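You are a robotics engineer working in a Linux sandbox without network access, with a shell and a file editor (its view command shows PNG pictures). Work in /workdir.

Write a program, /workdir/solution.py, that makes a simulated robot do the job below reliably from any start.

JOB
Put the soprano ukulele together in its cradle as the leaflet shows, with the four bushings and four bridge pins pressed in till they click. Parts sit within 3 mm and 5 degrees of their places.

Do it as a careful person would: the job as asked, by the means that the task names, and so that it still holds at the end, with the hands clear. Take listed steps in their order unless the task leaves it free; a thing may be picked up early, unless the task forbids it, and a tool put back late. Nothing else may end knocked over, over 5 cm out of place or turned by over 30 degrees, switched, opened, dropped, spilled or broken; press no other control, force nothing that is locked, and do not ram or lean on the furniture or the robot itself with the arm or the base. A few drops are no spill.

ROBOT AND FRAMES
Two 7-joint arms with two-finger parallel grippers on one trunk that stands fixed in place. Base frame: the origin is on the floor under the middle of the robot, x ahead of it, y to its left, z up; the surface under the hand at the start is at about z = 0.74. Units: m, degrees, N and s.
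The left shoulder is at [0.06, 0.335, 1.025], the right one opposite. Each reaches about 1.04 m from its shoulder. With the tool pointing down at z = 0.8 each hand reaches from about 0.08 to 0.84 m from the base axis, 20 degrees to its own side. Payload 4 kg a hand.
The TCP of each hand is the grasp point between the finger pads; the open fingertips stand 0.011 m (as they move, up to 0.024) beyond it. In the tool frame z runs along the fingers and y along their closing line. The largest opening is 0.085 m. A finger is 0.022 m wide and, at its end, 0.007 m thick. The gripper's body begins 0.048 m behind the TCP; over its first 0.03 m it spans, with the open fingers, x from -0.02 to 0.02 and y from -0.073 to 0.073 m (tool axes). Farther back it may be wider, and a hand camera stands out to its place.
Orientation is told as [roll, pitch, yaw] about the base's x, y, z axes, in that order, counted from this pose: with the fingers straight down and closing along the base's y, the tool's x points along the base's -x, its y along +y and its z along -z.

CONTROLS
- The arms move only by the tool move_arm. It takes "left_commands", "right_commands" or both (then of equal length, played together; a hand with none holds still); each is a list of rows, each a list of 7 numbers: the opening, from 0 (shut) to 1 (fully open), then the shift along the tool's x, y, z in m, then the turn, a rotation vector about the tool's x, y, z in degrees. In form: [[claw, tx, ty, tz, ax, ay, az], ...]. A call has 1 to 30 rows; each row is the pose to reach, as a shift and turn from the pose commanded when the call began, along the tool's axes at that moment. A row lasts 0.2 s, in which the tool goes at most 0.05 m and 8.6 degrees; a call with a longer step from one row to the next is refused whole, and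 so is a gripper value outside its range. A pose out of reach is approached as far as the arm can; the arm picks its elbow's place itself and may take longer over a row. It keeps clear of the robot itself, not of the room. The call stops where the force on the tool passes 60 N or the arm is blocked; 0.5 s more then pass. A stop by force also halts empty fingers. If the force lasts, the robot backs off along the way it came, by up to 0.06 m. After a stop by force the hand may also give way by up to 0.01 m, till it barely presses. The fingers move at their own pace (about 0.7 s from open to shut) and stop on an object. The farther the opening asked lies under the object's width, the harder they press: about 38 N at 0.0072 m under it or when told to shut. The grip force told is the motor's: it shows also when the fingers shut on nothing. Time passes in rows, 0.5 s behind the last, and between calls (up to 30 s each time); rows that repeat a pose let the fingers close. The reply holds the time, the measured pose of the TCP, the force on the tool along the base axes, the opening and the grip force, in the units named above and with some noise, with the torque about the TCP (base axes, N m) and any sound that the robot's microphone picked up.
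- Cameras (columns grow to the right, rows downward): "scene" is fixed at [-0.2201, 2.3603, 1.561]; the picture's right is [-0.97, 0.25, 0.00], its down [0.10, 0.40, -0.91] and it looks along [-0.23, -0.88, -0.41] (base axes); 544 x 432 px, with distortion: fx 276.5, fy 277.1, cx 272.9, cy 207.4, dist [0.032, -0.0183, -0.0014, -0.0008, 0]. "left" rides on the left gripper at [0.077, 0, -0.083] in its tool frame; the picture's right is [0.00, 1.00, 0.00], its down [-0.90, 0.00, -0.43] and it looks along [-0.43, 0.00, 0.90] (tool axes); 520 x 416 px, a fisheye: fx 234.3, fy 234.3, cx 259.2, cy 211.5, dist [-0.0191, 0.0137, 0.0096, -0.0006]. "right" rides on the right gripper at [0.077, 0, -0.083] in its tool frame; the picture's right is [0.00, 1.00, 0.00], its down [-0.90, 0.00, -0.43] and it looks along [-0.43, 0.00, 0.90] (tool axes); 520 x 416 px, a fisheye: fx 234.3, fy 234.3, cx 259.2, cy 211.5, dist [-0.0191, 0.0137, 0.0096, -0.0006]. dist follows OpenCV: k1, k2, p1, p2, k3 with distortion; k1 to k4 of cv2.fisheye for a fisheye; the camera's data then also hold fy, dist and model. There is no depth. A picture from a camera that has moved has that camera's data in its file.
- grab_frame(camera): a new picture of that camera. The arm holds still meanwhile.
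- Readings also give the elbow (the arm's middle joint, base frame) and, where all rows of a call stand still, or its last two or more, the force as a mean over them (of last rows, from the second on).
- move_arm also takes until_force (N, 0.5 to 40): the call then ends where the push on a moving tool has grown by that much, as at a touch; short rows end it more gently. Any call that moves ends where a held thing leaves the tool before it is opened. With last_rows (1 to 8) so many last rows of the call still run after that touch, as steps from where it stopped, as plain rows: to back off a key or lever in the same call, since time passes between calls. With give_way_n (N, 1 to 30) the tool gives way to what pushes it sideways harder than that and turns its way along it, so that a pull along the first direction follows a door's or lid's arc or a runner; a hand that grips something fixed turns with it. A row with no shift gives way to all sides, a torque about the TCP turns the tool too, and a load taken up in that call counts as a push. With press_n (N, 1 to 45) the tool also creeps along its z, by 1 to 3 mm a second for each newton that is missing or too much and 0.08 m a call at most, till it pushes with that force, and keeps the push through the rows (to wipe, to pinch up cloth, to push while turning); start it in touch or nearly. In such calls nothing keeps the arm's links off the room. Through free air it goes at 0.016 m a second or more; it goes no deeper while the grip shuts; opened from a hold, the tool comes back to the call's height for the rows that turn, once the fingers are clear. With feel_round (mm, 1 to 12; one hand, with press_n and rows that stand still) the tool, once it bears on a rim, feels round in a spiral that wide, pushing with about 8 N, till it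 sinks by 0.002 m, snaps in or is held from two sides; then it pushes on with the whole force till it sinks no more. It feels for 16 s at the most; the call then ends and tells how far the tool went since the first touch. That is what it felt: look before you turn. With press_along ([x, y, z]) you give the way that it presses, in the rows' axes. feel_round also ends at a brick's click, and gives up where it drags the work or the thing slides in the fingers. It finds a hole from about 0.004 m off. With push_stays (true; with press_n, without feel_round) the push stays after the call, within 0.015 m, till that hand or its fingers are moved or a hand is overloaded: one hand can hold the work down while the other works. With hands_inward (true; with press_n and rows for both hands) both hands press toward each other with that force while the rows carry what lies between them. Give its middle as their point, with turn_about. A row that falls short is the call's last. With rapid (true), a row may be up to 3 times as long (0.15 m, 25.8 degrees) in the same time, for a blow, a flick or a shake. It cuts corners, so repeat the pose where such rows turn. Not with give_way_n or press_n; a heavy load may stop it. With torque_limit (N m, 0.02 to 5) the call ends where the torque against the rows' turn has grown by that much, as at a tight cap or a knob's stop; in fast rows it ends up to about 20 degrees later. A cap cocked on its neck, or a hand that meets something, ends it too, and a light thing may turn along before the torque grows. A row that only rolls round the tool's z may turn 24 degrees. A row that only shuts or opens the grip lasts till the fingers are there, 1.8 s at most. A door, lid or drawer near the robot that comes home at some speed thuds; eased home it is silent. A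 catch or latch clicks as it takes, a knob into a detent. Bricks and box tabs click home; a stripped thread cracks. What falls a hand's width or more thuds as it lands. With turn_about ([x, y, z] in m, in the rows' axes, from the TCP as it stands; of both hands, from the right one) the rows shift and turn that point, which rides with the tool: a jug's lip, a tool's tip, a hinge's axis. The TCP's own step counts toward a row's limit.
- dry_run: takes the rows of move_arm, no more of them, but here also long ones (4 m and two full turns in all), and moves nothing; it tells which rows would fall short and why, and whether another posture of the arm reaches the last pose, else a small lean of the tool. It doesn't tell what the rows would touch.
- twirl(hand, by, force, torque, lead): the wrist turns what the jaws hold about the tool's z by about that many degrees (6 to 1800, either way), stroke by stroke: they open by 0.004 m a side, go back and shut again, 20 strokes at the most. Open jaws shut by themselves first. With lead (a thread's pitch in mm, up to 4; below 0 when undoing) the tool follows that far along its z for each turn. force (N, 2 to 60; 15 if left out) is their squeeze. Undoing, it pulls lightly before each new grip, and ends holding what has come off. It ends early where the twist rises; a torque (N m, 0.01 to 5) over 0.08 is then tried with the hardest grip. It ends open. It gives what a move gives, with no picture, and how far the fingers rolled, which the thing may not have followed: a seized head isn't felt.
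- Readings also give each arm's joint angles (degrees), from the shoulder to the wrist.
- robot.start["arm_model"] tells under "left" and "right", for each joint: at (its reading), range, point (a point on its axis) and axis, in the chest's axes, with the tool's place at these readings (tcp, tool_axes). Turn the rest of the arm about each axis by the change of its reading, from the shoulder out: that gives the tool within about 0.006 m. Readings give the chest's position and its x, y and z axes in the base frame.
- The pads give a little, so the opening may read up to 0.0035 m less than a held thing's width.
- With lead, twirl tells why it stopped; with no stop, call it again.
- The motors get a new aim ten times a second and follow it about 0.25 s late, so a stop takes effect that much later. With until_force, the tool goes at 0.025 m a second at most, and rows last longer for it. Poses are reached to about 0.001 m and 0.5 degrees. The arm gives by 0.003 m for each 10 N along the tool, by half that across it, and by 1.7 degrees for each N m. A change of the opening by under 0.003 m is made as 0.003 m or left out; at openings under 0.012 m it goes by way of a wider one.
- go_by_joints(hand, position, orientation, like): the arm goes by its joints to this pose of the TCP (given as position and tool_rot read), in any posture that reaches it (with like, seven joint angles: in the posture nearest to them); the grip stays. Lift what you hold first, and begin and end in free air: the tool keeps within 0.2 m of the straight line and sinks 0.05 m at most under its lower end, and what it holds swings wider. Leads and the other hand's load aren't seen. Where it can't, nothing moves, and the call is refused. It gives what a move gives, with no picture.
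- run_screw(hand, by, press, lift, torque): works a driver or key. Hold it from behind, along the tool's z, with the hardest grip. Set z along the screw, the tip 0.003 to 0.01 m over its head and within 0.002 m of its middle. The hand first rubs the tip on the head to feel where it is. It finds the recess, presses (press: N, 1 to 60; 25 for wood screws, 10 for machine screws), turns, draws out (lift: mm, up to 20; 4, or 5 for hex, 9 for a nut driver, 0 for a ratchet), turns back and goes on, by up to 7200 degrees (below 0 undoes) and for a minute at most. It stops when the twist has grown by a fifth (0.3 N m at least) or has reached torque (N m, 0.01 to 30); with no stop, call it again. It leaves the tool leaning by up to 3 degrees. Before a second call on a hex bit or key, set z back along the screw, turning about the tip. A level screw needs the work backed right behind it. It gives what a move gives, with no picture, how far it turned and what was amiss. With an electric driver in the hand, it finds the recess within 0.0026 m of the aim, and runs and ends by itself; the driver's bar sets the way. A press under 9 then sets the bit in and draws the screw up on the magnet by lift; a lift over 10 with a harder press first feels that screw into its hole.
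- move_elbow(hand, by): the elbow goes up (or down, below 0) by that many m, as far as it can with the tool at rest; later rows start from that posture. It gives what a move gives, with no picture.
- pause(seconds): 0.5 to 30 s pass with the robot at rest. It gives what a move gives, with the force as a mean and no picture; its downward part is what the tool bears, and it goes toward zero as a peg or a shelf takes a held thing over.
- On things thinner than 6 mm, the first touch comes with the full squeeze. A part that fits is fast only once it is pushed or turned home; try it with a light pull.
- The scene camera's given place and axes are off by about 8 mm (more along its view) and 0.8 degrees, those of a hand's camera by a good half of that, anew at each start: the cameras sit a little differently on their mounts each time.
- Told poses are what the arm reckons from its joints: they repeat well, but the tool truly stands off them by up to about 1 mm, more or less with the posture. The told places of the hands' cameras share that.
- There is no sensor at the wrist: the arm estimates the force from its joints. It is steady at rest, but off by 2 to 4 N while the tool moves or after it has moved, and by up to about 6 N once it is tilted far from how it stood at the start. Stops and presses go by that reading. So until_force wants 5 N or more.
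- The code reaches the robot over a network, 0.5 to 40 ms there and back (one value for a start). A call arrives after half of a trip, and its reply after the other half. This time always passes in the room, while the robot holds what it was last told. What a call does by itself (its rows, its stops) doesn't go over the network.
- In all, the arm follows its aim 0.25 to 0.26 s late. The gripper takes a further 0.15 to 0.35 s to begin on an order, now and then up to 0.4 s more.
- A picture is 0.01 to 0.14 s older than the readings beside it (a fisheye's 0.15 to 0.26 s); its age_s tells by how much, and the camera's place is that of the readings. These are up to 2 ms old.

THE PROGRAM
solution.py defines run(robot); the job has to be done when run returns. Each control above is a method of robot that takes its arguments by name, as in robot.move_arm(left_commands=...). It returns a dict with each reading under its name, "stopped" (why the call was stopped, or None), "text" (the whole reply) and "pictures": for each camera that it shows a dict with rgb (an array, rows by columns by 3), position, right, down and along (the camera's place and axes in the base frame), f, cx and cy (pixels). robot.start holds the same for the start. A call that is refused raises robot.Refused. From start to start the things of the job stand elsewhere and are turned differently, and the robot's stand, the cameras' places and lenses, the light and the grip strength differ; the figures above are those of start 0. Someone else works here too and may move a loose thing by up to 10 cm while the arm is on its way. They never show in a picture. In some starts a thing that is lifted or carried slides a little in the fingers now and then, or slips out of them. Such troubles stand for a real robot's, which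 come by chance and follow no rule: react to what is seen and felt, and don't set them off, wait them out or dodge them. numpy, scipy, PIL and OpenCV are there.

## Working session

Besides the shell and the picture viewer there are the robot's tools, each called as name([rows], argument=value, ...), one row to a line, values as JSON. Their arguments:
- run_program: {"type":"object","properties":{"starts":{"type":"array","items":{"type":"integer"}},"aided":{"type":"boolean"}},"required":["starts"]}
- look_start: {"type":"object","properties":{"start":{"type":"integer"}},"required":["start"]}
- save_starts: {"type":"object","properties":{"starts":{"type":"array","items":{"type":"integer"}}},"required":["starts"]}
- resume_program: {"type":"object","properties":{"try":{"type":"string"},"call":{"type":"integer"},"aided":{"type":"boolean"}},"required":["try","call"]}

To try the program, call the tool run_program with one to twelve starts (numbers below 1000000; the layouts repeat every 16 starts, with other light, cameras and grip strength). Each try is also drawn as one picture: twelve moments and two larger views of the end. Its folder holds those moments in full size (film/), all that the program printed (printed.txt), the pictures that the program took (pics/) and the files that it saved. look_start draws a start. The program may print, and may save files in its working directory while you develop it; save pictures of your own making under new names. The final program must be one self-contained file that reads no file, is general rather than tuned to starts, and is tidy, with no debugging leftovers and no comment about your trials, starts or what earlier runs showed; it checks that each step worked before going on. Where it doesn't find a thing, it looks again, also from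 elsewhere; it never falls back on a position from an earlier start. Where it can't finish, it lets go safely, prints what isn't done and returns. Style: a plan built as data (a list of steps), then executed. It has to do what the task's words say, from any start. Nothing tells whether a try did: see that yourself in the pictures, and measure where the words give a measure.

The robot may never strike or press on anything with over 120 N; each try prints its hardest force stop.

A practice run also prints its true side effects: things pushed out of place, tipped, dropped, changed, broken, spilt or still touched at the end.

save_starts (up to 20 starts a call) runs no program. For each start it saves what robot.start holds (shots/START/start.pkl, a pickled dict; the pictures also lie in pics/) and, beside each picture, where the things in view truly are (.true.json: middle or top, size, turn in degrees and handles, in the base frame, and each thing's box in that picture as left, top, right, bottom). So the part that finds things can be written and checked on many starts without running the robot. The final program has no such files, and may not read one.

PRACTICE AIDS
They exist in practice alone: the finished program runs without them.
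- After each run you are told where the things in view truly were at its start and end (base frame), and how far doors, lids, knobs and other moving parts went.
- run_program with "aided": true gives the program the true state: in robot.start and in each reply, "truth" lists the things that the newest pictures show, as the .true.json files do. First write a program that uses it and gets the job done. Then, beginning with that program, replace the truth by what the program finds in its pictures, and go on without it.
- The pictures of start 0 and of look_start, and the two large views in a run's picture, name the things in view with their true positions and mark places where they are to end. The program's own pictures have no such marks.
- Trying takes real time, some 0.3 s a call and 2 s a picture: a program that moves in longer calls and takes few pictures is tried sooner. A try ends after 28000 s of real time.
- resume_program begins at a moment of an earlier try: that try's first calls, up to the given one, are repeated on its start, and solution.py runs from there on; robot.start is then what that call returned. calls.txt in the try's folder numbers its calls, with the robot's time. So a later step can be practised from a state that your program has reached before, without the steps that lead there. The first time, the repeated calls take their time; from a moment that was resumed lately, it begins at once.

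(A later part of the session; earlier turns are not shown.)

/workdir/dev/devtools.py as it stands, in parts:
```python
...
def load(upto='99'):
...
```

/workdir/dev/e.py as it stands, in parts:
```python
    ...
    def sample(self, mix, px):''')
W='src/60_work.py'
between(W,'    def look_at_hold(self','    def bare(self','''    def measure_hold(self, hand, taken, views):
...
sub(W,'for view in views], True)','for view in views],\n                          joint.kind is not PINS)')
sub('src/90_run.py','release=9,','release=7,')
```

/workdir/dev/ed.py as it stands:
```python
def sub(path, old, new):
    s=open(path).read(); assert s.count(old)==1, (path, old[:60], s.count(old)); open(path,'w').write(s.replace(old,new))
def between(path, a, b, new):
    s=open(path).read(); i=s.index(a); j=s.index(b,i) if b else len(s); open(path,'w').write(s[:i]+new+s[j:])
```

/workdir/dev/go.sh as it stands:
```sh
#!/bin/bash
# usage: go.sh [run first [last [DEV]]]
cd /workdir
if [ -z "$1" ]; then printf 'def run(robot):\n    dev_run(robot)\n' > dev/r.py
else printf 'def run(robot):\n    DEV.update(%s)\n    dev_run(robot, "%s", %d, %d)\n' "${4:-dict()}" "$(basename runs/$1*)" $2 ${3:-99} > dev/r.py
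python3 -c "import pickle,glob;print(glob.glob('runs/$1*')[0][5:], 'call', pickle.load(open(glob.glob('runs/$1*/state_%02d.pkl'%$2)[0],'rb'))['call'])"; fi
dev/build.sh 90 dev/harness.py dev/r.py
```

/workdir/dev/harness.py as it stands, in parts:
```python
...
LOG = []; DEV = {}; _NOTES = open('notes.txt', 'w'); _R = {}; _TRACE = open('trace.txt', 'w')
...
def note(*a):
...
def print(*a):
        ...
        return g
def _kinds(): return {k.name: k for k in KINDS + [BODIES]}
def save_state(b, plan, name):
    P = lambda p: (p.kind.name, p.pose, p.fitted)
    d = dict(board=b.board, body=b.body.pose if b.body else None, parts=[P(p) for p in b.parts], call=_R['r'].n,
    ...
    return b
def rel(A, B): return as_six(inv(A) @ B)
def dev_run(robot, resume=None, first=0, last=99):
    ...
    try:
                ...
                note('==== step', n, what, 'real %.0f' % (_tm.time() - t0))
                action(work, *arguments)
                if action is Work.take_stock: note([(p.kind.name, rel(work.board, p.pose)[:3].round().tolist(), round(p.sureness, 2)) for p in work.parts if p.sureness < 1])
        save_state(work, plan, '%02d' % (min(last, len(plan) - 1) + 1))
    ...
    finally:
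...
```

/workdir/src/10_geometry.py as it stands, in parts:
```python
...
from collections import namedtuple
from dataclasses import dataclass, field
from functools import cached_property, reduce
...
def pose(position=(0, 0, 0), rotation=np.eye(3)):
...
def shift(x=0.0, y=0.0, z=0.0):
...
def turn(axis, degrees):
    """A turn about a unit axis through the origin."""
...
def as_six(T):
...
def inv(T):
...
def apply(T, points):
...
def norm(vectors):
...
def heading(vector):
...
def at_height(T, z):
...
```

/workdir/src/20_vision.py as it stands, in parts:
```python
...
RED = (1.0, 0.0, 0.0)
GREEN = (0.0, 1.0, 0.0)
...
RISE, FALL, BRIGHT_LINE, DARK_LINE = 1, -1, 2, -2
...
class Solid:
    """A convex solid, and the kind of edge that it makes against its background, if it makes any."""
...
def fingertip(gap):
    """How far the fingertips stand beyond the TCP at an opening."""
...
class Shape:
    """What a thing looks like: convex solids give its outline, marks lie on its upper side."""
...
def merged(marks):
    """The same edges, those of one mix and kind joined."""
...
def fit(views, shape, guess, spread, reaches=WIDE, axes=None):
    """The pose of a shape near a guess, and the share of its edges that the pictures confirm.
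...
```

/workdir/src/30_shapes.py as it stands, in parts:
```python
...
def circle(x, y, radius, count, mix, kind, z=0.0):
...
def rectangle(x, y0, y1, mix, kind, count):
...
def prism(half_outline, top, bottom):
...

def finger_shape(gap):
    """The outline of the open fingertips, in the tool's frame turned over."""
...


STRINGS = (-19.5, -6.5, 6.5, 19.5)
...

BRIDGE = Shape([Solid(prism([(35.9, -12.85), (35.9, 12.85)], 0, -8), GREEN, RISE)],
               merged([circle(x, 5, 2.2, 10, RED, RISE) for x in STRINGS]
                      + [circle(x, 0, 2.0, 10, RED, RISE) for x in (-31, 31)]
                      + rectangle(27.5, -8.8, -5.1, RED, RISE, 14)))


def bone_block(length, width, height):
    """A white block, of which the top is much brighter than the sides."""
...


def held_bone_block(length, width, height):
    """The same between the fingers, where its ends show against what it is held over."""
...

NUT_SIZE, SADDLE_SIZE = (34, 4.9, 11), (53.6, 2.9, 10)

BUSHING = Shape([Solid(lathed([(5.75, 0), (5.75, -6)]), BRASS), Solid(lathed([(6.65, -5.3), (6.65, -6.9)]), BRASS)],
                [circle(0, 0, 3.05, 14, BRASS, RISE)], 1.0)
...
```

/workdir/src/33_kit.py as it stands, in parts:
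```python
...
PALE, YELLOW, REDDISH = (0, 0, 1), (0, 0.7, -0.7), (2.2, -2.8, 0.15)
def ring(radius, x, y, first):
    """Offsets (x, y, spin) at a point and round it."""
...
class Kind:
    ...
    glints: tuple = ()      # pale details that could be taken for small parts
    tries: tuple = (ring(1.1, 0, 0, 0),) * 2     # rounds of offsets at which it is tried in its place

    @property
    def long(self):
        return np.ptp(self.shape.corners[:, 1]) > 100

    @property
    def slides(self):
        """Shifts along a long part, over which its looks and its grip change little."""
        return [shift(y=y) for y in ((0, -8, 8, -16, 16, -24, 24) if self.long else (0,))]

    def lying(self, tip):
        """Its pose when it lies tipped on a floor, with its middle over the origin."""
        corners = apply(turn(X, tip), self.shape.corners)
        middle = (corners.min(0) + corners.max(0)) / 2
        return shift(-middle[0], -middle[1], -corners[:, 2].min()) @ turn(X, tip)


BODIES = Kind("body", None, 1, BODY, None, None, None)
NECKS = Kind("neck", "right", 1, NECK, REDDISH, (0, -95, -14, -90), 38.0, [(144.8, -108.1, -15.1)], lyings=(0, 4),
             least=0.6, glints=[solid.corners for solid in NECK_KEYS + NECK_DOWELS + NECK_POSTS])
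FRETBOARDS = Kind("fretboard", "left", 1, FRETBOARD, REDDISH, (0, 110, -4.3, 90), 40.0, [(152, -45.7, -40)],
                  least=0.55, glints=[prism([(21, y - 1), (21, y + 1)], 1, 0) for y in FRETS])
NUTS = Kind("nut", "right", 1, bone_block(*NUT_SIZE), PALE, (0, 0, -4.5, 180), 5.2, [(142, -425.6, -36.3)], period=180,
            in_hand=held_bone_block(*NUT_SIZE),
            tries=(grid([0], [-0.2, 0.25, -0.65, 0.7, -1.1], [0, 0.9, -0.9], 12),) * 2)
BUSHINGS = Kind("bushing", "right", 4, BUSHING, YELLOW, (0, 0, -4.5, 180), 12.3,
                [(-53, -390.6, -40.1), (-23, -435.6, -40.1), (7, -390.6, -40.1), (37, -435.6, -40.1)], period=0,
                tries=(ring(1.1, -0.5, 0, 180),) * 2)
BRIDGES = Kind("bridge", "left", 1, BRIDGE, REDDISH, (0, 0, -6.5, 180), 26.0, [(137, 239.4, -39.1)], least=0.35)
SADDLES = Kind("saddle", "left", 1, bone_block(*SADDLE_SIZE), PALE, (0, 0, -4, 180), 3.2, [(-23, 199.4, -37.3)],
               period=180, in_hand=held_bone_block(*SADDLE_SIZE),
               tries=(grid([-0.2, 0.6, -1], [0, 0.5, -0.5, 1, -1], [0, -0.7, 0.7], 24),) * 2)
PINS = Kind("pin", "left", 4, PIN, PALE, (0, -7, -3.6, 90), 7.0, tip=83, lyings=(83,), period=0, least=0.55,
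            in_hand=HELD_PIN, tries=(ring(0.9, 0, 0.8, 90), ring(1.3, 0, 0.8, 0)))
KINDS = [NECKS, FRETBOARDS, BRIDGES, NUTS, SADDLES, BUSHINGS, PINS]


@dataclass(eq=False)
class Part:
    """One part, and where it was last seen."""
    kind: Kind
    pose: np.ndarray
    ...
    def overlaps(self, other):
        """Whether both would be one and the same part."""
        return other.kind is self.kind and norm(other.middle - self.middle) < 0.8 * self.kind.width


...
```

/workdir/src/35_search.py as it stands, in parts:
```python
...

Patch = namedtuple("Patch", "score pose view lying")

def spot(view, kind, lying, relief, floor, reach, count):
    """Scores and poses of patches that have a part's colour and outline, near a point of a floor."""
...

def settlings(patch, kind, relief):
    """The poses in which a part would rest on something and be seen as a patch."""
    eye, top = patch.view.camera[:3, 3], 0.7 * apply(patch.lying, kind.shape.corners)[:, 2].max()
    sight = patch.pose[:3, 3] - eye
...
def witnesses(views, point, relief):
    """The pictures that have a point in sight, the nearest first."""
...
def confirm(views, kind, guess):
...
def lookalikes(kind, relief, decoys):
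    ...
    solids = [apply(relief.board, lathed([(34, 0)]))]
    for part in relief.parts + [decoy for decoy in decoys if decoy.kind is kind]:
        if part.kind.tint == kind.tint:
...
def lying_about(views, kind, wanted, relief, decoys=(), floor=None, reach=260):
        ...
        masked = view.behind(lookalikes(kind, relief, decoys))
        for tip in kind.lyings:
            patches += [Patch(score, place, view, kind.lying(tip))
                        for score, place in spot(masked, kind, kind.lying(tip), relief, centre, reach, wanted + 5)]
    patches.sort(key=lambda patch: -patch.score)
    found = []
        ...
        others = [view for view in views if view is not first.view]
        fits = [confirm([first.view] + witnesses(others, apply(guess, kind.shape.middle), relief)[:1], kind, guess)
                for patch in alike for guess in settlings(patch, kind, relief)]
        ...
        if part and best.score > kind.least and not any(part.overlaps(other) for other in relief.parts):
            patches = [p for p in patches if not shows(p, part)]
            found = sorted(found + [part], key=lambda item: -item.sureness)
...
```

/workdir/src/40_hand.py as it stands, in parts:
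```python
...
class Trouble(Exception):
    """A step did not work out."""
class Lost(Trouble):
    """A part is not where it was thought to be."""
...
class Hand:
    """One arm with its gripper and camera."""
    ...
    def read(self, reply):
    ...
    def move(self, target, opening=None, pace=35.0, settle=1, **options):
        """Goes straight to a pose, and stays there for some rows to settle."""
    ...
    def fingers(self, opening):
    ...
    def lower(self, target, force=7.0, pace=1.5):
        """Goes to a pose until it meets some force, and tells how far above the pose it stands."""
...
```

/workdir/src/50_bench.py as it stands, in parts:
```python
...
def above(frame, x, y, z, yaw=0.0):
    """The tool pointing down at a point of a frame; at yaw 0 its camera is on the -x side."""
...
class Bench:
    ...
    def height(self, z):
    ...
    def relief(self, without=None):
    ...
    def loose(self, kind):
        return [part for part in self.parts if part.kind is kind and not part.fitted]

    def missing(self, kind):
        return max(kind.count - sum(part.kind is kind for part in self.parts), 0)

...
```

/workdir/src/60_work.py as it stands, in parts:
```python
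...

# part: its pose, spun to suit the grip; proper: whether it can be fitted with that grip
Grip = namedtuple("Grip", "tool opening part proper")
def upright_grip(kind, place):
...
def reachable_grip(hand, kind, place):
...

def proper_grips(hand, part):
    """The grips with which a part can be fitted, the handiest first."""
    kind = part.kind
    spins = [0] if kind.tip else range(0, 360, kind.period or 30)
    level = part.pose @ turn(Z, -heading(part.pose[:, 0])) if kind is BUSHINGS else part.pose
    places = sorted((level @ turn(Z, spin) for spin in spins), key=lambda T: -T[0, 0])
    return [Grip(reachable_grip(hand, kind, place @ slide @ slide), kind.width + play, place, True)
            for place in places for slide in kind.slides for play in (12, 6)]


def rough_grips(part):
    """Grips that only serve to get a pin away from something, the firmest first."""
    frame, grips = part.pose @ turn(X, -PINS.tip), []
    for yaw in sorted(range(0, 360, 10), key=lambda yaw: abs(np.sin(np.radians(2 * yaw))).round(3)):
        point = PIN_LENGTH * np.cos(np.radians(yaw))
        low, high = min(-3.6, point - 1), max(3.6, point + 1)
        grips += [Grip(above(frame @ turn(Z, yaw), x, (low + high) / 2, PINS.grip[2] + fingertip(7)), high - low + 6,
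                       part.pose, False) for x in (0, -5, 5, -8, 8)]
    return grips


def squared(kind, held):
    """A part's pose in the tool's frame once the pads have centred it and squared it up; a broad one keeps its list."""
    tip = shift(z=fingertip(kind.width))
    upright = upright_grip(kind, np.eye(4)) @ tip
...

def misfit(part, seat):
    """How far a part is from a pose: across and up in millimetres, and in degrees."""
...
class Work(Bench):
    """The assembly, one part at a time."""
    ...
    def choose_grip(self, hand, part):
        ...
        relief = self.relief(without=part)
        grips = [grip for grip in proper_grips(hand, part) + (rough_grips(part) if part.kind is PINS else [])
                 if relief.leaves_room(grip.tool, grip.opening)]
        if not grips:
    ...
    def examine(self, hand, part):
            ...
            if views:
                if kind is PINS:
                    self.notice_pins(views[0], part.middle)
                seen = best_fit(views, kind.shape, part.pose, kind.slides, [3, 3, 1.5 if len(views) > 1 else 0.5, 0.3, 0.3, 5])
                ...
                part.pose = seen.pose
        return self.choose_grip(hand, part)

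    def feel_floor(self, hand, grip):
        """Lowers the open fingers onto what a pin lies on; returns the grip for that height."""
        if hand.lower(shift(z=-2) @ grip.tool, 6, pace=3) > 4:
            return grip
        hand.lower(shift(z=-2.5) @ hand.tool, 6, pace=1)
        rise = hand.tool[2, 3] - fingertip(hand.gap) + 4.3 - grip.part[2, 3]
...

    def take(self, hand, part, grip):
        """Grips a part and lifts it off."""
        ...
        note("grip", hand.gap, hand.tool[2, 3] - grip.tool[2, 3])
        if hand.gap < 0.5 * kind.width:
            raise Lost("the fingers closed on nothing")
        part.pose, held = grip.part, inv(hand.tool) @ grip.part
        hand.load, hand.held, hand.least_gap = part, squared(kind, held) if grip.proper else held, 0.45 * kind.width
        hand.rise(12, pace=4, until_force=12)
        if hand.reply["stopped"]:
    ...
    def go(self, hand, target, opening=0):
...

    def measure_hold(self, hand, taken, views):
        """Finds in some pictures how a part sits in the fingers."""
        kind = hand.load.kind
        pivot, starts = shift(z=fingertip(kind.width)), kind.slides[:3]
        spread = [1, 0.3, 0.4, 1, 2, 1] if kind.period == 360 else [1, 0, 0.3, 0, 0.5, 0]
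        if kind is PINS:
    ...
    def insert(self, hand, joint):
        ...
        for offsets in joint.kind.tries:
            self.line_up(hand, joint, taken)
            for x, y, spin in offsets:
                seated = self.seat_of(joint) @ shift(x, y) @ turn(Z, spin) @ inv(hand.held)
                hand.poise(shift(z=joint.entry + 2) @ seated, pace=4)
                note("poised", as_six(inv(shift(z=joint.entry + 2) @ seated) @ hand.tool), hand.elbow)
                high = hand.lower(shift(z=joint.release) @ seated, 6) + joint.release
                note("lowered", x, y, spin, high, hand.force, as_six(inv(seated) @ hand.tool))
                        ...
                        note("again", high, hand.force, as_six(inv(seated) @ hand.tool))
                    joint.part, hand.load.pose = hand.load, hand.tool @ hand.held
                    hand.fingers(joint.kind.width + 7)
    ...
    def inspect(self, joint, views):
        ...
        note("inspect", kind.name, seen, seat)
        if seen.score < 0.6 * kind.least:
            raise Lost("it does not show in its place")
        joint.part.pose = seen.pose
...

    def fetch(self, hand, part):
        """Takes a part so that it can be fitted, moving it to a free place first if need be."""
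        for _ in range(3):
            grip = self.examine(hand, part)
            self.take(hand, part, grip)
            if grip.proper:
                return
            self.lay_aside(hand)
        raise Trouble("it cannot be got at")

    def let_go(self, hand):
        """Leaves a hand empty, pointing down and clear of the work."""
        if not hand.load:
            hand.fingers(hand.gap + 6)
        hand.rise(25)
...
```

View /workdir/v/a.png

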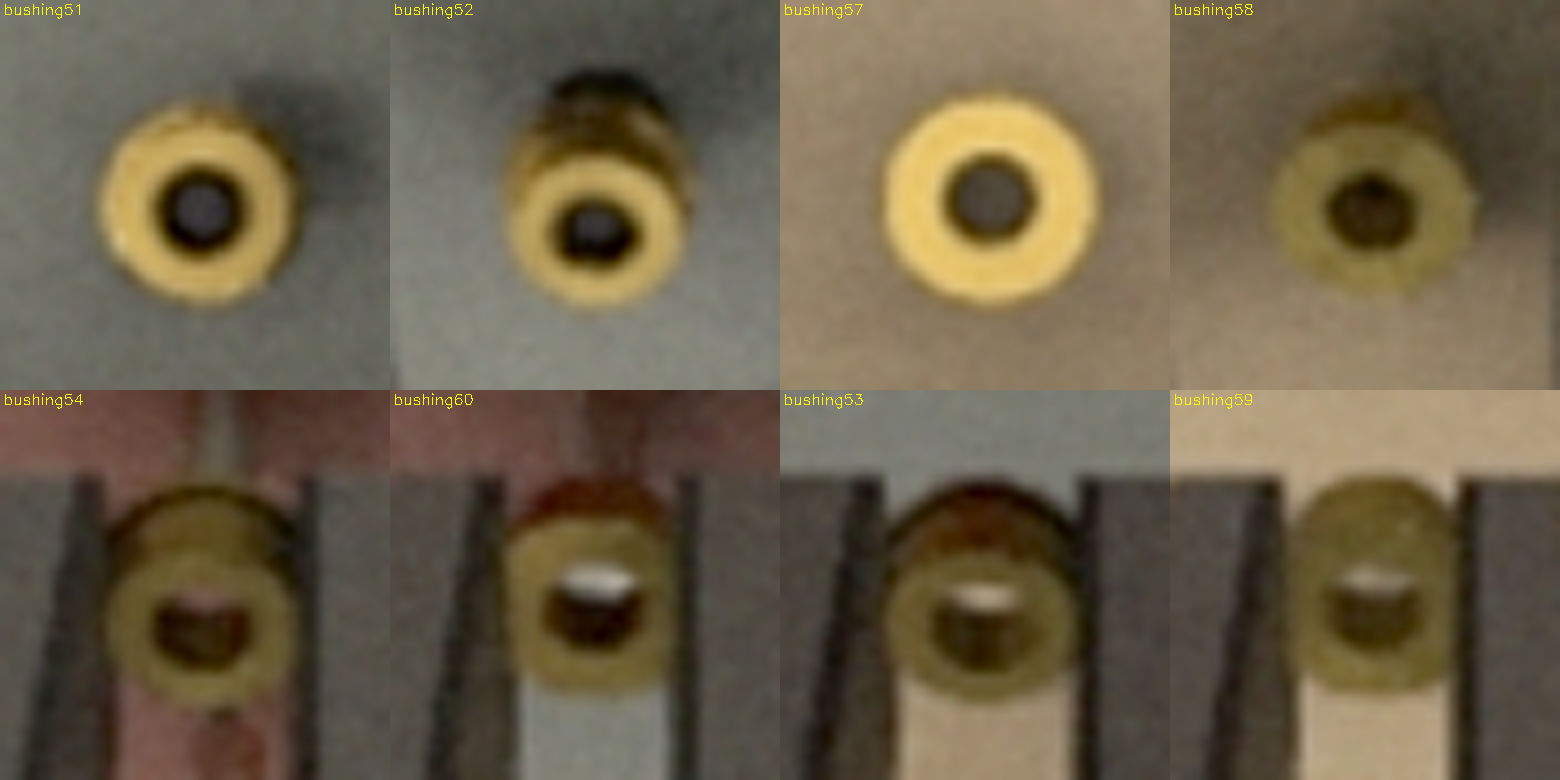

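```bash
cd /workdir && cat > dev/t.py <<'E'
import glob,re,numpy as np
from collections import defaultdict
D=defaultdict(list)
for f in sorted(glob.glob('runs/03[0-9]*/notes.txt')):
    last=None
    for l in open(f):
        m=re.match(r'\s*(\d+)\s+\S+ hold (\w+) \[(.*?)\] \[(.*?)\] (#\d+)',l)
        if m: last=m
        if ' lowered ' in l and last:
            d=np.array(last[3].split(),float); s=np.array(last[4].split(),float); D[last[2]].append(d)
            if abs(d[:3]).max()>1.6 or (abs(d[3:]).max()>2 and last[2]!='pin') or s.mean()<0.35: print(f[5:16],last[2],d,s,last[5])
            last=None
for k,v in D.items(): print(k,len(v),np.mean(v,0).round(1),np.std(v,0).round(1))
E
python3 dev/t.py; for r in 022_start14 029_start0 032_start11 035_start4; do grep -B3 -A1 "slipped" runs/$r/notes.txt | cut -c1-150; done
```

```text
032_start10 neck [1.61 0.07 1.18 0.09 8.65 0.16] [0.74] #21
032_start10 neck [-0.08 -0.14 -0.34 -0.24 -5.93 -0.1 ] [0.15] #23
032_start7/ bushing [ 0.53  0.    0.04  0.   -0.   -0.  ] [0.31] #60
036_start12 pin [-2.71 -0.21 -0.03  0.07 -7.66  1.68] [0.55 0.56 0.44] #94
036_start14 pin [-4.07  0.51 -0.05  0.   -0.72 -3.23] [0.45 0.4  0.33] #79
036_start14 pin [ 2.15 -0.1   0.01  0.06 -4.34  1.48] [0.46 0.51 0.49] #90
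036_start14 pin [ 1.06e+00  2.10e-01 -1.00e-02 -7.00e-02 -1.51e+01 -1.51e+00] [0.42 0.29 0.29] #103
036_start5/ pin [-3.83 -0.17 -0.04  0.   -6.56  0.1 ] [0.6  0.62 0.49] #96
036_start9/ bridge [ 0.86 -0.26  0.83 -0.1  -3.04  0.42] [0.59] #61
bushing 68 [-0.1  0.  -0.   0.  -0.   0. ] [0.4 0.  0.  0.  0.  0. ]
neck 18 [-0.1 -0.2  0.3 -0.4  0.5 -0.1] [0.5 0.4 0.3 0.5 2.5 0.3]
fretboard 16 [-0.1  0.   0.2 -0.  -0.2 -0. ] [0.3 0.1 0.4 0.1 0.1 0.2]
nut 16 [-0.1  0.   0.   0.   0.   0. ] [0.2 0.  0.1 0.  0.2 0. ]
bridge 14 [ 0.2 -0.   0.   0.1 -0.   0.1] [0.3 0.1 0.4 0.2 0.9 0.1]
saddle 18 [0. 0. 0. 0. 0. 0.] [0.3 0.  0.1 0.  0.3 0. ]
pin 73 [ 0.1 -0.  -0.   0.  -4.1 -0.2] [1.  0.2 0.  0.  3.3 1. ]
 195  261.2 examine bushing [ 0.03 -0.01  0.47  0.02 -0.04  0.35] [0.95 0.73] #13
 198  265.0 grip 12.50 -0.10
 201  268.7    > heard: thud stopped in row 5 (right hand): the held thing left the tool; the commanded pose is now the measured one
 201  268.7 PRINT bushing 2: it slipped out of the fingers
 211  287.7 examine bushing [ 0.35  0.15  0.01 -0.   -0.03 -1.06] [0.9] #16
 121  188.1 examine nut [ 0.05  0.02  0.8  -0.   -0.05 -0.37] [0.95 0.78] #29
 124  192.4 grip 5.30 0.06
 125  194.0    > stopped in row 5 (right hand): the held thing left the tool; the commanded pose is now the measured one
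 125  194.0 PRINT The nut: it slipped out of the fingers.
 125  194.0 TROUBLE [ 142.02 -426.01   -1.84 -179.99    1.76    0.  ]
--
 143  222.3 grip 5.30 -0.39
 147  227.9 hold nut [-0.72 -0.   -0.06  0.   -0.04  0.  ] [0.46] #34
 148  229.1    > stopped in row 3 (right hand): the held thing left the tool; the commanded pose is now the measured one
 148  229.1 PRINT The nut: it slipped out of the fingers.
 148  229.1 TROUBLE [   1.09 -249.56   52.76  180.      0.12   -0.31]
 457  631.1 floor 0.23 [-3.   0.   8.4]
 459  633.5 grip 6.60 -0.68
 461  637.5    > heard: thud stopped in row 11 (left hand): the held thing left the tool; the commanded pose is now the measured one
 461  637.5 PRINT The pin: it slipped out of the fingers.
 461  637.5 TROUBLE [ -58.55  176.82   80.07 -159.56   82.72    0.48]
 467  670.2 floor 1.16 [-0.6  0.2  1.6]
 469  672.6 grip 6.80 -0.50
 471  680.7    > heard: thud stopped in row 30 (left hand): the held thing left the tool; the commanded pose is now the measured one
 471  680.7 PRINT The pin: it slipped out of the fingers.
 471  680.7 TROUBLE [ -44.38  200.78   80.23 -132.55  121.47   -0.1 ]
```

```bash
cd /workdir && cp -r src /tmp/src_036 && python3 - <<'E'
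import sys; sys.path.insert(0,'dev')
from ed import *
G='src/10_geometry.py'; S='src/30_shapes.py'; K='src/33_kit.py'; F='src/35_search.py'; B='src/50_bench.py'; W='src/60_work.py'; R='src/90_run.py'
sub(G,'from dataclasses import dataclass, field','from dataclasses import dataclass, field, replace')

sub(S,'''def finger_shape(gap):''','''def tumbled(shape, degrees, marks=()):
    """A shape's solids turned about its x, with the origin in the middle of their new top."""
    corners = apply(turn(X, degrees), shape.corners)
    T = shift(0, -(corners[:, 1].min() + corners[:, 1].max()) / 2, -corners[:, 2].max()) @ turn(X, degrees)
    return Shape([replace(solid, corners=apply(T, solid.corners)) for solid in shape.solids], merged(marks), shape.spacing)


def finger_shape(gap):''')
between(S,'BRIDGE = Shape(','def bone_block','''BRIDGE_HOLES = [circle(x, 5, 2.2, 10, RED, RISE) for x in STRINGS] + [circle(x, 0, 2.0, 10, RED, RISE) for x in (-31, 31)]
BRIDGE = Shape([Solid(prism([(35.9, -12.85), (35.9, 12.85)], 0, -8), GREEN, RISE)],
               merged(BRIDGE_HOLES + rectangle(27.5, -8.8, -5.1, RED, RISE, 14)))


''')
sub(S,'NUT_SIZE, SADDLE_SIZE = (34, 4.9, 11), (53.6, 2.9, 10)\n\n','')

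sub(K,'''    tries: tuple = (ring(1.1, 0, 0, 0),) * 2     # rounds of offsets at which it is tried in its place
''','''    tries: tuple = (ring(1.1, 0, 0, 0),) * 2     # rounds of offsets at which it is tried in its place
    righted: "Kind" = None  # if it has toppled: what it becomes by a quarter turn that brings its y up
''')
sub(K,'''    def lying(self, tip):
        """Its pose when it lies tipped on a floor, with its middle over the origin."""
        corners = apply(turn(X, tip), self.shape.corners)
        middle = (corners.min(0) + corners.max(0)) / 2
        return shift(-middle[0], -middle[1], -corners[:, 2].min()) @ turn(X, tip)
''','''    @property
    def thin(self):
        """Whether the fingertips have to go down to the floor for it."""
        return self.grip[2] + self.lying(self.tip)[2, 3] < 1

    @property
    def forms(self):
        """The ways in which it may stand, or have toppled."""
        return [kind for kind in KINDS + TOPPLED if kind.name == self.name]

    def lying(self, tip):
        """Its pose when it lies tipped on a floor, with its middle over the origin."""
        corners = apply(turn(X, tip), self.shape.corners)
        middle = (corners.min(0) + corners.max(0)) / 2
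        return shift(-middle[0], -middle[1], -corners[:, 2].min()) @ turn(X, tip)

    def toppled(self, shape, depth, period):
        """The same part a quarter turn farther from upright; it is held with its next foot just out of the fingers."""
        return replace(self, shape=shape, grip=(0, shape.corners[:, 1].min() + 12.5, -depth, -90), period=period,
                       width=min(np.ptp(shape.corners[:, 0]), 72), holders=(), righted=self)
''')
sub(K,'bone_block(*NUT_SIZE), PALE','bone_block(34, 4.9, 11), PALE')
sub(K,'held_bone_block(*NUT_SIZE)','held_bone_block(34, 4.9, 11)')
sub(K,'bone_block(*SADDLE_SIZE), PALE','bone_block(53.6, 2.9, 10), PALE')
sub(K,'held_bone_block(*SADDLE_SIZE)','held_bone_block(53.6, 2.9, 10)')
sub(K,'''KINDS = [NECKS, FRETBOARDS, BRIDGES, NUTS, SADDLES, BUSHINGS, PINS]
''','''KINDS = [NECKS, FRETBOARDS, BRIDGES, NUTS, SADDLES, BUSHINGS, PINS]

TOPPLED = [NUTS.toppled(bone_block(34, 11, 4.9), 4.5, 180), SADDLES.toppled(bone_block(53.6, 10, 2.9), 2.7, 180),
           BUSHINGS.toppled(tumbled(BUSHING, -90), 10, 360), BRIDGES.toppled(tumbled(BRIDGE, -90), 16, 360)]
TOPPLED += [TOPPLED[2].toppled(tumbled(BUSHING, 180, BUSHING.marks), 4.5, 0),
            TOPPLED[3].toppled(tumbled(BRIDGE, 180, [circle(x, -5, 2.2, 10, RED, RISE) for x in STRINGS]), 6.5, 360)]
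''')
sub(S,'''BRIDGE_HOLES = [circle(x, 5, 2.2, 10, RED, RISE) for x in STRINGS] + [circle(x, 0, 2.0, 10, RED, RISE) for x in (-31, 31)]
BRIDGE = Shape([Solid(prism([(35.9, -12.85), (35.9, 12.85)], 0, -8), GREEN, RISE)],
               merged(BRIDGE_HOLES + rectangle(27.5, -8.8, -5.1, RED, RISE, 14)))''','''BRIDGE = Shape([Solid(prism([(35.9, -12.85), (35.9, 12.85)], 0, -8), GREEN, RISE)],
               merged([circle(x, 5, 2.2, 10, RED, RISE) for x in STRINGS]
                      + [circle(x, 0, 2.0, 10, RED, RISE) for x in (-31, 31)]
                      + rectangle(27.5, -8.8, -5.1, RED, RISE, 14)))''')
sub(K,'return other.kind is self.kind and norm(other.middle - self.middle) < 0.8 * self.kind.width',
      'return other.kind.name == self.kind.name and norm(other.middle - self.middle) < 0.8 * self.kind.forms[0].width')

# search
sub(F,'Patch = namedtuple("Patch", "score pose view lying")','Patch = namedtuple("Patch", "score pose view kind lying")')
sub(F,'def settlings(patch, kind, relief):\n    """The poses in which a part would rest on something and be seen as a patch."""\n','def settlings(patch, relief):\n    """The poses in which a part would rest on something and be seen as a patch."""\n    kind = patch.kind\n')
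sub(F,'if decoy.kind is kind]','if decoy.kind.name == kind.name]')
sub(F,'''        for tip in kind.lyings:
            patches += [Patch(score, place, view, kind.lying(tip))
                        for score, place in spot(masked, kind, kind.lying(tip), relief, centre, reach, wanted + 5)]
''','''        for form, tip in product(kind.forms, kind.lyings):
            patches += [Patch(score, place, view, form, form.lying(tip))
                        for score, place in spot(masked, form, form.lying(tip), relief, centre, reach, wanted + 5)]
''')
between(F,'        fits = [confirm([first.view]','            patches = [p for p in patches if not shows','''        fits = [(confirm([first.view] + witnesses(others, apply(guess, patch.kind.shape.middle), relief)[:1],
                         patch.kind, guess), patch.kind) for patch in alike for guess in settlings(patch, relief)]
        patches = [p for p in patches if not any(p is q for q in alike)]
        if not fits:
            continue
        best, form = max(fits, key=lambda item: item[0].score)
        part = Part(form, best.pose, sureness=first.score * best.score)
        if best.score > kind.least and not any(part.overlaps(other) for other in relief.parts):
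''')
sub(B,'if part.kind is kind and not part.fitted]','if part.kind.name == kind.name and not part.fitted]')
sub(B,'sum(part.kind is kind for part in self.parts)','sum(part.kind.name == kind.name for part in self.parts)')

# work
between(W,'def proper_grips','def squared','''def proper_grips(hand, part):
    """The grips with which a part can be fitted or turned over, the handiest first."""
    kind = part.kind
    spins = [0] if kind.tip else range(0, 360, kind.period or 30)
    level = part.pose if kind.period or kind.tip else part.pose @ turn(Z, -heading(part.pose[:, 0]))
    places = sorted((level @ turn(Z, spin) for spin in spins), key=lambda T: -upright_grip(kind, T)[0, 0])
    return [Grip(reachable_grip(hand, kind, place @ slide @ slide), kind.width + play, place, True)
            for place in places for slide in kind.slides for play in (12, 6)]


def rough_grips(part):
    """Grips that only serve to get a part away from something, the firmest first."""
    kind, grips = part.kind, []
    for yaw in sorted(range(0, 360, 10 if kind is PINS else 90), key=lambda yaw: abs(np.sin(np.radians(2 * yaw))).round(3)):
        frame = part.pose @ turn(X, -kind.tip) @ turn(Z, yaw)
        span = apply(inv(frame) @ part.pose, kind.shape.corners)[:, 1]
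        low, high = span.min(), span.max()
        if high - low < 75 and not kind.long:
            grips += [Grip(above(frame, x, (low + high) / 2, kind.grip[2] + fingertip(high - low)), high - low + 6,
                           part.pose, False) for x in (0, -5, 5, -8, 8)]
    return grips


''')
sub(W,'''proper_grips(hand, part) + (rough_grips(part) if part.kind is PINS else [])
                 if relief''','''proper_grips(hand, part) + rough_grips(part) if relief''')
between(W,'    def feel_floor','    def take(','''    def feel_floor(self, hand, grip, kind):
        """Lowers the open fingers onto what a thin part lies on; returns the grip for that height."""
        if hand.lower(shift(z=-2 - fingertip(0) + fingertip(hand.gap)) @ grip.tool, 6, pace=3) > 4:
            return grip
        hand.lower(shift(z=-2.5) @ hand.tool, 6, pace=1)
        rise = hand.tool[2, 3] - fingertip(hand.gap) + 0.7 - kind.grip[2] - grip.part[2, 3]
        note("floor", rise, hand.force)
        hand.move(shift(z=rise) @ grip.tool)
        return grip._replace(tool=shift(z=rise) @ grip.tool, part=shift(z=rise) @ grip.part)

''')
sub(W,'shift(z=-2 - fingertip(0) + fingertip(hand.gap)) @ grip.tool','shift(z=-2) @ grip.tool')
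sub(W,'hand.lower(shift(z=-2.5) @ hand.tool, 6, pace=1)','hand.lower(shift(z=-2.5 - fingertip(kind.width) + fingertip(hand.gap)) @ hand.tool, 6, pace=1)')
sub(W,'''        if kind is PINS:
            grip = self.feel_floor(hand, grip)''','''        if kind.thin:
            grip = self.feel_floor(hand, grip, kind)''')
sub(W,'''        if hand.gap < 0.5 * kind.width:
            raise Lost("the fingers closed on nothing")
        part.pose, held = grip.part, inv(hand.tool) @ grip.part
        hand.load, hand.held, hand.least_gap = part, squared(kind, held) if grip.proper else held, 0.45 * kind.width
''','''        hand.least_gap = 0.45 * kind.width if grip.proper else 1.3
        if hand.gap < hand.least_gap:
            raise Lost("the fingers closed on nothing")
        part.pose, held = grip.part, inv(hand.tool) @ grip.part
        hand.load, hand.held = part, squared(kind, held) if grip.proper else held
''')
sub(W,'''    def measure_hold(''','''    def turn_over(self, hand):
        """Sets the held part down on top of the instrument, a quarter turn nearer to upright."""
        part, stage = hand.load, apply(self.board, STAGES[hand.side])
        tool = above(self.board, 0, 0, 0, 180) @ turn(Y, 84)
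        corners = apply(tool @ hand.held, part.kind.shape.corners)
        tool = pose(stage - np.r_[corners.mean(0)[:2], corners[:, 2].min()]) @ tool
        self.go(hand, self.upright(shift(z=10) @ tool))
        hand.move(shift(z=10) @ tool)
        high = hand.lower(shift(z=-5) @ tool, 6)
        note("set down", high - 5, hand.force, hand.elbow, hand.joints)
        part.kind = part.kind.righted
        part.pose = pose(stage) @ turn(Z, heading((tool @ hand.held)[:, 0])) @ part.kind.lying(0)
        hand.fingers(hand.gap + 8)
        hand.rise(30)
        hand.move(self.upright(hand.tool))

    def measure_hold(''')
sub(W,'''# part: its pose, spun''','''STAGES = {"left": (-60, 100, 0), "right": (0, -198.5, 5)}     # where parts are turned over, in the body's frame

# part: its pose, spun''')
between(W,'    def fetch(','    def let_go','''    def fetch(self, hand, part):
        """Takes a part so that it can be fitted; if need be, it is first moved to a free place and set upright."""
        for _ in range(5):
            grip = self.examine(hand, part)
            self.take(hand, part, grip)
            if not grip.proper:
                self.lay_aside(hand)
            elif part.kind.righted:
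                self.turn_over(hand)
            else:
                return
        raise Trouble("it cannot be got at")

''')
sub(W,'if seen.score < 0.6 * kind.least:\n            raise Lost("it does not show','if min(seen.scores) < 0.5 * kind.least:\n            raise Lost("it does not show')
E
dev/build.sh 90; python3 - <<'E'
import sys; sys.path.insert(0,'/workdir/dev')
from devtools import *
m=load()
for k in m.KINDS+m.TOPPLED: print(k.name,np.round(k.grip,2),round(k.width,1),k.thin,np.ptp(k.shape.corners,axis=0),k.shape.middle, k.righted and np.ptp(k.righted.shape.corners,axis=0))
T=m.above(np.eye(4),0,0,0,180)@m.turn(m.Y,84); print(T)
print(m.TOPPLED[2].shape.solids[1].corners.mean(0), m.TOPPLED[3].shape.corners.mean(0))
E
```

```text
1746 solution.py
neck [  0 -95 -14 -90] 38.0 False [ 95.   284.55  50.6 ] [   0.   -128.33  -13.7 ] None
fretboard [  0.  110.   -4.3  90. ] 40.0 True [ 43.8 211.    5. ] [  0.  105.5  -2.5] None
bridge [  0.    0.   -6.5 180. ] 26.0 False [71.8 25.7  8. ] [ 0.  0. -4.] None
nut [  0.    0.   -4.5 180. ] 5.2 False [34.   4.9 11. ] [ 0.   0.  -5.5] None
saddle [  0   0  -4 180] 3.2 False [53.6  2.9 10. ] [ 0.  0. -5.] None
bushing [  0.    0.   -4.5 180. ] 12.3 False [13.3 13.3  6.9] [ 0.    0.   -3.45] None
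pin [ 0.  -7.  -3.6 90. ] 7.0 True [ 6.9  6.9 24.9] [ 0.    0.   -8.75] None
nut [  0.    7.   -4.5 -90. ] 34.0 True [34.  11.   4.9] [ 0.    0.   -2.45] [34.   4.9 11. ]
saddle [  0.    7.5  -2.7 -90. ] 53.6 True [53.6 10.   2.9] [ 0.    0.   -1.45] [53.6  2.9 10. ]
bushing [  0.     9.05 -10.   -90.  ] 13.3 False [13.3  6.9 13.3] [ 0.   -0.   -6.65] [13.3 13.3  6.9]
bridge [  0.    8.5 -16.  -90. ] 71.8 False [71.8  8.  25.7] [  0.     0.   -12.85] [71.8 25.7  8. ]
bushing [  0.     5.85  -4.5  -90.  ] 13.3 False [13.3 13.3  6.9] [ 0.    0.   -3.45] [13.3  6.9 13.3]
bridge [  0.    -0.35  -6.5  -90.  ] 71.8 False [71.8 25.7  8. ] [ 0.  0. -4.] [71.8  8.  25.7]
[[ 0.1  -0.    0.99  0.  ]
 [-0.   -1.   -0.    0.  ]
 [ 0.99  0.   -0.1   0.  ]
 [ 0.    0.    0.    1.  ]]
[-0.   -2.65 -6.65] [ -0.     0.   -12.85]
```

```bash
cd /workdir && python3 - <<'E'
import sys; sys.path.insert(0,'dev')
from ed import *
K='src/33_kit.py'; W='src/60_work.py'; H='dev/harness.py'
sub(K,'self.lying(self.tip)[2, 3] < 1','self.lying(self.tip)[2, 3] < 0.6')
sub(W,'''        return self.choose_grip(hand, part)

    def feel_floor''','''        if part.sureness < 1 and views:
            recognise(part, views)
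        return self.choose_grip(hand, part)

    def feel_floor''')
sub(W,'''def misfit(part, seat):''','''def recognise(part, views):
    """Decides from some close pictures which way up and which way round a part lies."""
    fits = [(fit(views, form.shape, part.pose @ turn(Z, spin), [1, 1, 1.5, 0.3, 0.3, 3], (3, 2, 2)), form)
            for form in part.kind.forms for spin in ((0, 180) if form.period == 360 else (0,))
            if form.shape.middle[2] == part.kind.shape.middle[2]]
    note("recognise", [(part.kind.forms.index(form), seen.scores) for seen, form in fits])
    seen, part.kind = max(fits, key=lambda item: item[0].score)
    part.pose = seen.pose


def misfit(part, seat):''')
sub(W,'if form.shape.middle[2] == part.kind.shape.middle[2]]','if abs(form.shape.middle[2] - part.kind.shape.middle[2]) < 0.1]')
sub(W,'if part.sureness < 1 and views:','if part.sureness < 1 and views and len(kind.forms) > 1:')
sub(W,'''            self.line_up(hand, joint, taken)
            for x, y, spin in offsets:''','''            self.line_up(hand, joint, taken)
            slid = hand.held[0, 3] - taken[0, 3] if joint.kind is PINS else 0
            if abs(slid) > 3:
                raise Trouble("it has slid in the fingers")
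            release = joint.release + slid
            for x, y, spin in offsets:''')
between(W,'                high = hand.lower(shift(z=joint.release)','                    joint.part, hand.load.pose','''                high = hand.lower(shift(z=release) @ seated, 6) + release
                note("lowered", x, y, spin, high, hand.force, as_six(inv(seated) @ hand.tool))
                if high < joint.guided:
                    if high > release + 2 and joint.clicks:
                        high = hand.lower(at_height(hand.tool, seated[2, 3] + release), 9) + release
                        note("again", high, hand.force, as_six(inv(seated) @ hand.tool))
''')
sub(W,'slid = hand.held[0, 3] - taken[0, 3] if','slid = hand.held[0, 3] - PINS.grip[1] if')
sub(W,'''        pivot, starts = shift(z=fingertip(kind.width)), kind.slides[:3]
''','''        pivot = shift(z=fingertip(kind.width))
        starts = kind.slides[:3] if kind.long else [shift(x) for x in (0, 3, -3, 6, -6)]
''')

sub(H,"def _kinds(): return {k.name: k for k in KINDS + [BODIES]}","def _kinds(): return {k.name: k for k in KINDS + [BODIES]} | {k.name + str(k.forms.index(k)): k for k in TOPPLED}\ndef _kname(k): return k.name + (str(k.forms.index(k)) if k.righted else '')")
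sub(H,"P = lambda p: (p.kind.name, p.pose, p.fitted)","P = lambda p: (_kname(p.kind), p.pose, p.fitted)")
sub(H,"def rel(A, B):",'''_follow = Hand.follow
def _dropping_follow(self, path, **options):
    todo = DEV.get('drop', {}).get(self.load.kind.name) if self.load and not options and DEV.get('inserting') and norm((path[-1] - path[0])[:2, 3]) > 60 else None
    frac = todo.pop(0) if todo else None
    if frac is None: return _follow(self, path, **options)
    k = min(max(int(frac * len(path)) - 2, 0), 26); path = (path + [path[-1]] * 4)[:k + 4]
    rows = [[(self.opening if i < k else min(self.gap + 12, 85)) / 85, *(as_six(inv(self.aim) @ T) * [0.001, 0.001, 0.001, 1, 1, 1]).tolist()] for i, T in enumerate(path)]
    self.read(self.robot.move_arm(**{self.side + '_commands': rows})); self.aim = self.tool; self.load = None; self.opening = self.gap
    raise Lost('DROPPED')
Hand.follow = _dropping_follow
_insert = Work.insert
def _flagged_insert(self, *a):
    DEV['inserting'] = True
    try: return _insert(self, *a)
    finally: DEV['inserting'] = False
Work.insert = _flagged_insert
def _truths(name, entries, board):
    T = {}
    for e in entries:
        for t in e['truth'] or []:
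            if t['name'].endswith(name): T[tuple(apply(inv(board), np.array(t['centre']) * 1000).round().astype(int).tolist())] = (round(t['yaw'] + 90), t['tilt'])
    return T
def _belief(w, p): return '%s %s yaw %.0f sure %.2f' % (_kname(p.kind), apply(inv(w.board), p.middle).round(), heading(p.pose[:, 0]), p.sureness)
_search = Work.search_near
def _noted_search(self, kind, point):
    n = len(self.parts); t0 = _tm.time(); _search(self, kind, point)
    note('SEARCH', [_belief(self, p) for p in self.parts[n:]], 'truth', _truths(kind.name, LOG[-2:], self.board), '#%d' % (len(LOG) - 1), 'real %.0f' % (_tm.time() - t0))
Work.search_near = _noted_search
_examine = Work.examine
def _noted_examine(self, hand, part):
    try: return _examine(self, hand, part)
    finally:
        T = _truths(part.kind.name, LOG[-2:], self.board); c = apply(inv(self.board), part.middle)
        if T and (part.sureness < 1 or part.kind.righted): note('BELIEF', _belief(self, part), 'truth', min(T.items(), key=lambda i: norm(np.array(i[0]) - c)), '#%d' % (len(LOG) - 1))
Work.examine = _noted_examine
def rel(A, B):''')
sub(H,"                action(work, *arguments)\n","""                try: action(work, *arguments)
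                except Trouble as trouble:
                    if not DEV.get('drop') or n in (7, 8, 14): raise
                    print('FAILED', what, trouble)
""")
E
dev/go.sh 036_start15 9 19 "dict(drop=dict(nut=[0.3,0.7],bushing=[0.3,0.5,None,0.7,0.9,None,0.4,None,0.8],bridge=[0.4,0.7],saddle=[0.3,0.8]))"
```

```text
036_start15 call 124
1890 solution.py
```

resume_program(try="036_start15", call=124, aided=true)

```text
start 15: the program ran to its end; ended at 1749 s after 886 calls; force stops 0; side effects: none; picture: runs/037_start15/film.png
truly, at the start (base frame, m): ukulele neck middle [0.778, -0.126, 0.779], turned -90.0 degrees; fretboard middle [0.785, 0.17, 0.765], turned -90.0 degrees; bone nut middle [0.775, -0.315, 0.766], turned -90.0 degrees; bridge middle [0.77, 0.35, 0.765], turned -90.0 degrees; bone saddle middle [0.61, 0.31, 0.766], turned -90.0 degrees; bridge pin middle [0.504, 0.329, 0.743], turned -152.0 degrees; bridge pin middle [0.58, 0.333, 0.756], turned 148.0 degrees; tuner bushing middle [0.58, -0.28, 0.764], turned -90.0 degrees; tuner bushing middle [0.61, -0.325, 0.764], turned -90.0 degrees; tuner bushing middle [0.64, -0.28, 0.764], turned -90.0 degrees; tuner bushing middle [0.67, -0.325, 0.764], turned -90.0 degrees; soprano ukulele body middle [0.633, 0.155, 0.784], turned -90.0 degrees; ukulele workboard middle [0.685, 0.02, 0.767], turned -90.0 degrees
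truly, at the end (base frame, m): ukulele neck middle [0.634, -0.09, 0.794], turned -90.0 degrees; fretboard middle [0.634, -0.028, 0.81], turned -90.0 degrees; bone nut middle [0.633, -0.137, 0.81], turned -89.0 degrees; bridge middle [0.587, 0.193, 0.812], turned -163.0 degrees; bone saddle middle [0.61, 0.31, 0.766], turned -90.0 degrees; bridge pin middle [0.609, 0.431, 0.743], turned 124.0 degrees; bridge pin middle [0.504, 0.329, 0.743], turned -152.0 degrees; bridge pin middle [0.581, 0.333, 0.756], turned 83.0 degrees; bridge pin middle [0.707, 0.327, 0.756], turned -27.0 degrees; tuner bushing middle [0.65, -0.205, 0.808], turned -41.0 degrees; tuner bushing middle [0.618, -0.17, 0.808], turned -90.0 degrees; tuner bushing middle [0.65, -0.17, 0.808], turned -90.0 degrees; tuner bushing middle [0.595, -0.221, 0.756], turned -90.0 degrees; soprano ukulele body middle [0.633, 0.155, 0.784], turned -90.0 degrees; ukulele workboard middle [0.685, 0.02, 0.767], turned -90.0 degrees; teal t-shirt middle [0.658, -0.631, 0.772], its own corners (two of the hem, then the upper outer ends) [[0.579, -0.635, 0.741], [0.651, -0.627, 0.741], [0.707, -0.729, 0.741], [0.603, -0.554, 0.741]], the middle of its top edge [0.742, -0.653, 0.745], 20% lying open
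truly, parts that move: care kit box right front ear turns from 90 (shut) to 0 (open) degrees: -0 at the start, -0 to -0 on the way, -0 at the end; care kit box right side turns from 90 (shut) to 0 (open) degrees: 0 at the start, 0 to 0 on the way, 0 at the end
The nut: DROPPED.
The nut: DROPPED.
The bushing: DROPPED.
The bushing: DROPPED.
The bushing: DROPPED.
The bushing: DROPPED.
The bushing: there is no room for the fingers beside it.
The bushing: there is no room for the fingers beside it.
The bushing: there is no room for the fingers beside it.
The bushing: there is no room for the fingers beside it.
The bushing: there is no room for the fingers beside it.
The bushing: there is no room for the fingers beside it.
The bushing: there is no room for the fingers beside it.
The bushing: there is no room for the fingers beside it.
The bushing: there is no room for the fingers beside it.
The bushing: there is no room for the fingers beside it.
FAILED fit bushing 4 it went wrong every time
The bridge: DROPPED.
The bridge: it cannot be got at.
The bridge: it cannot be got at.
The bridge: it slipped out of the fingers.
The bridge: the fingers closed on nothing.
The bridge: the fingers closed on nothing.
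The bridge: there is no room for the fingers beside it.
The bridge: the fingers closed on nothing.
The bridge: the fingers closed on nothing.
The bridge: the fingers closed on nothing.
step 14 .py", line 1703, in assemble
    raise Trouble("it went wrong every time")
<run_path>.Trouble: it went wrong every time
```

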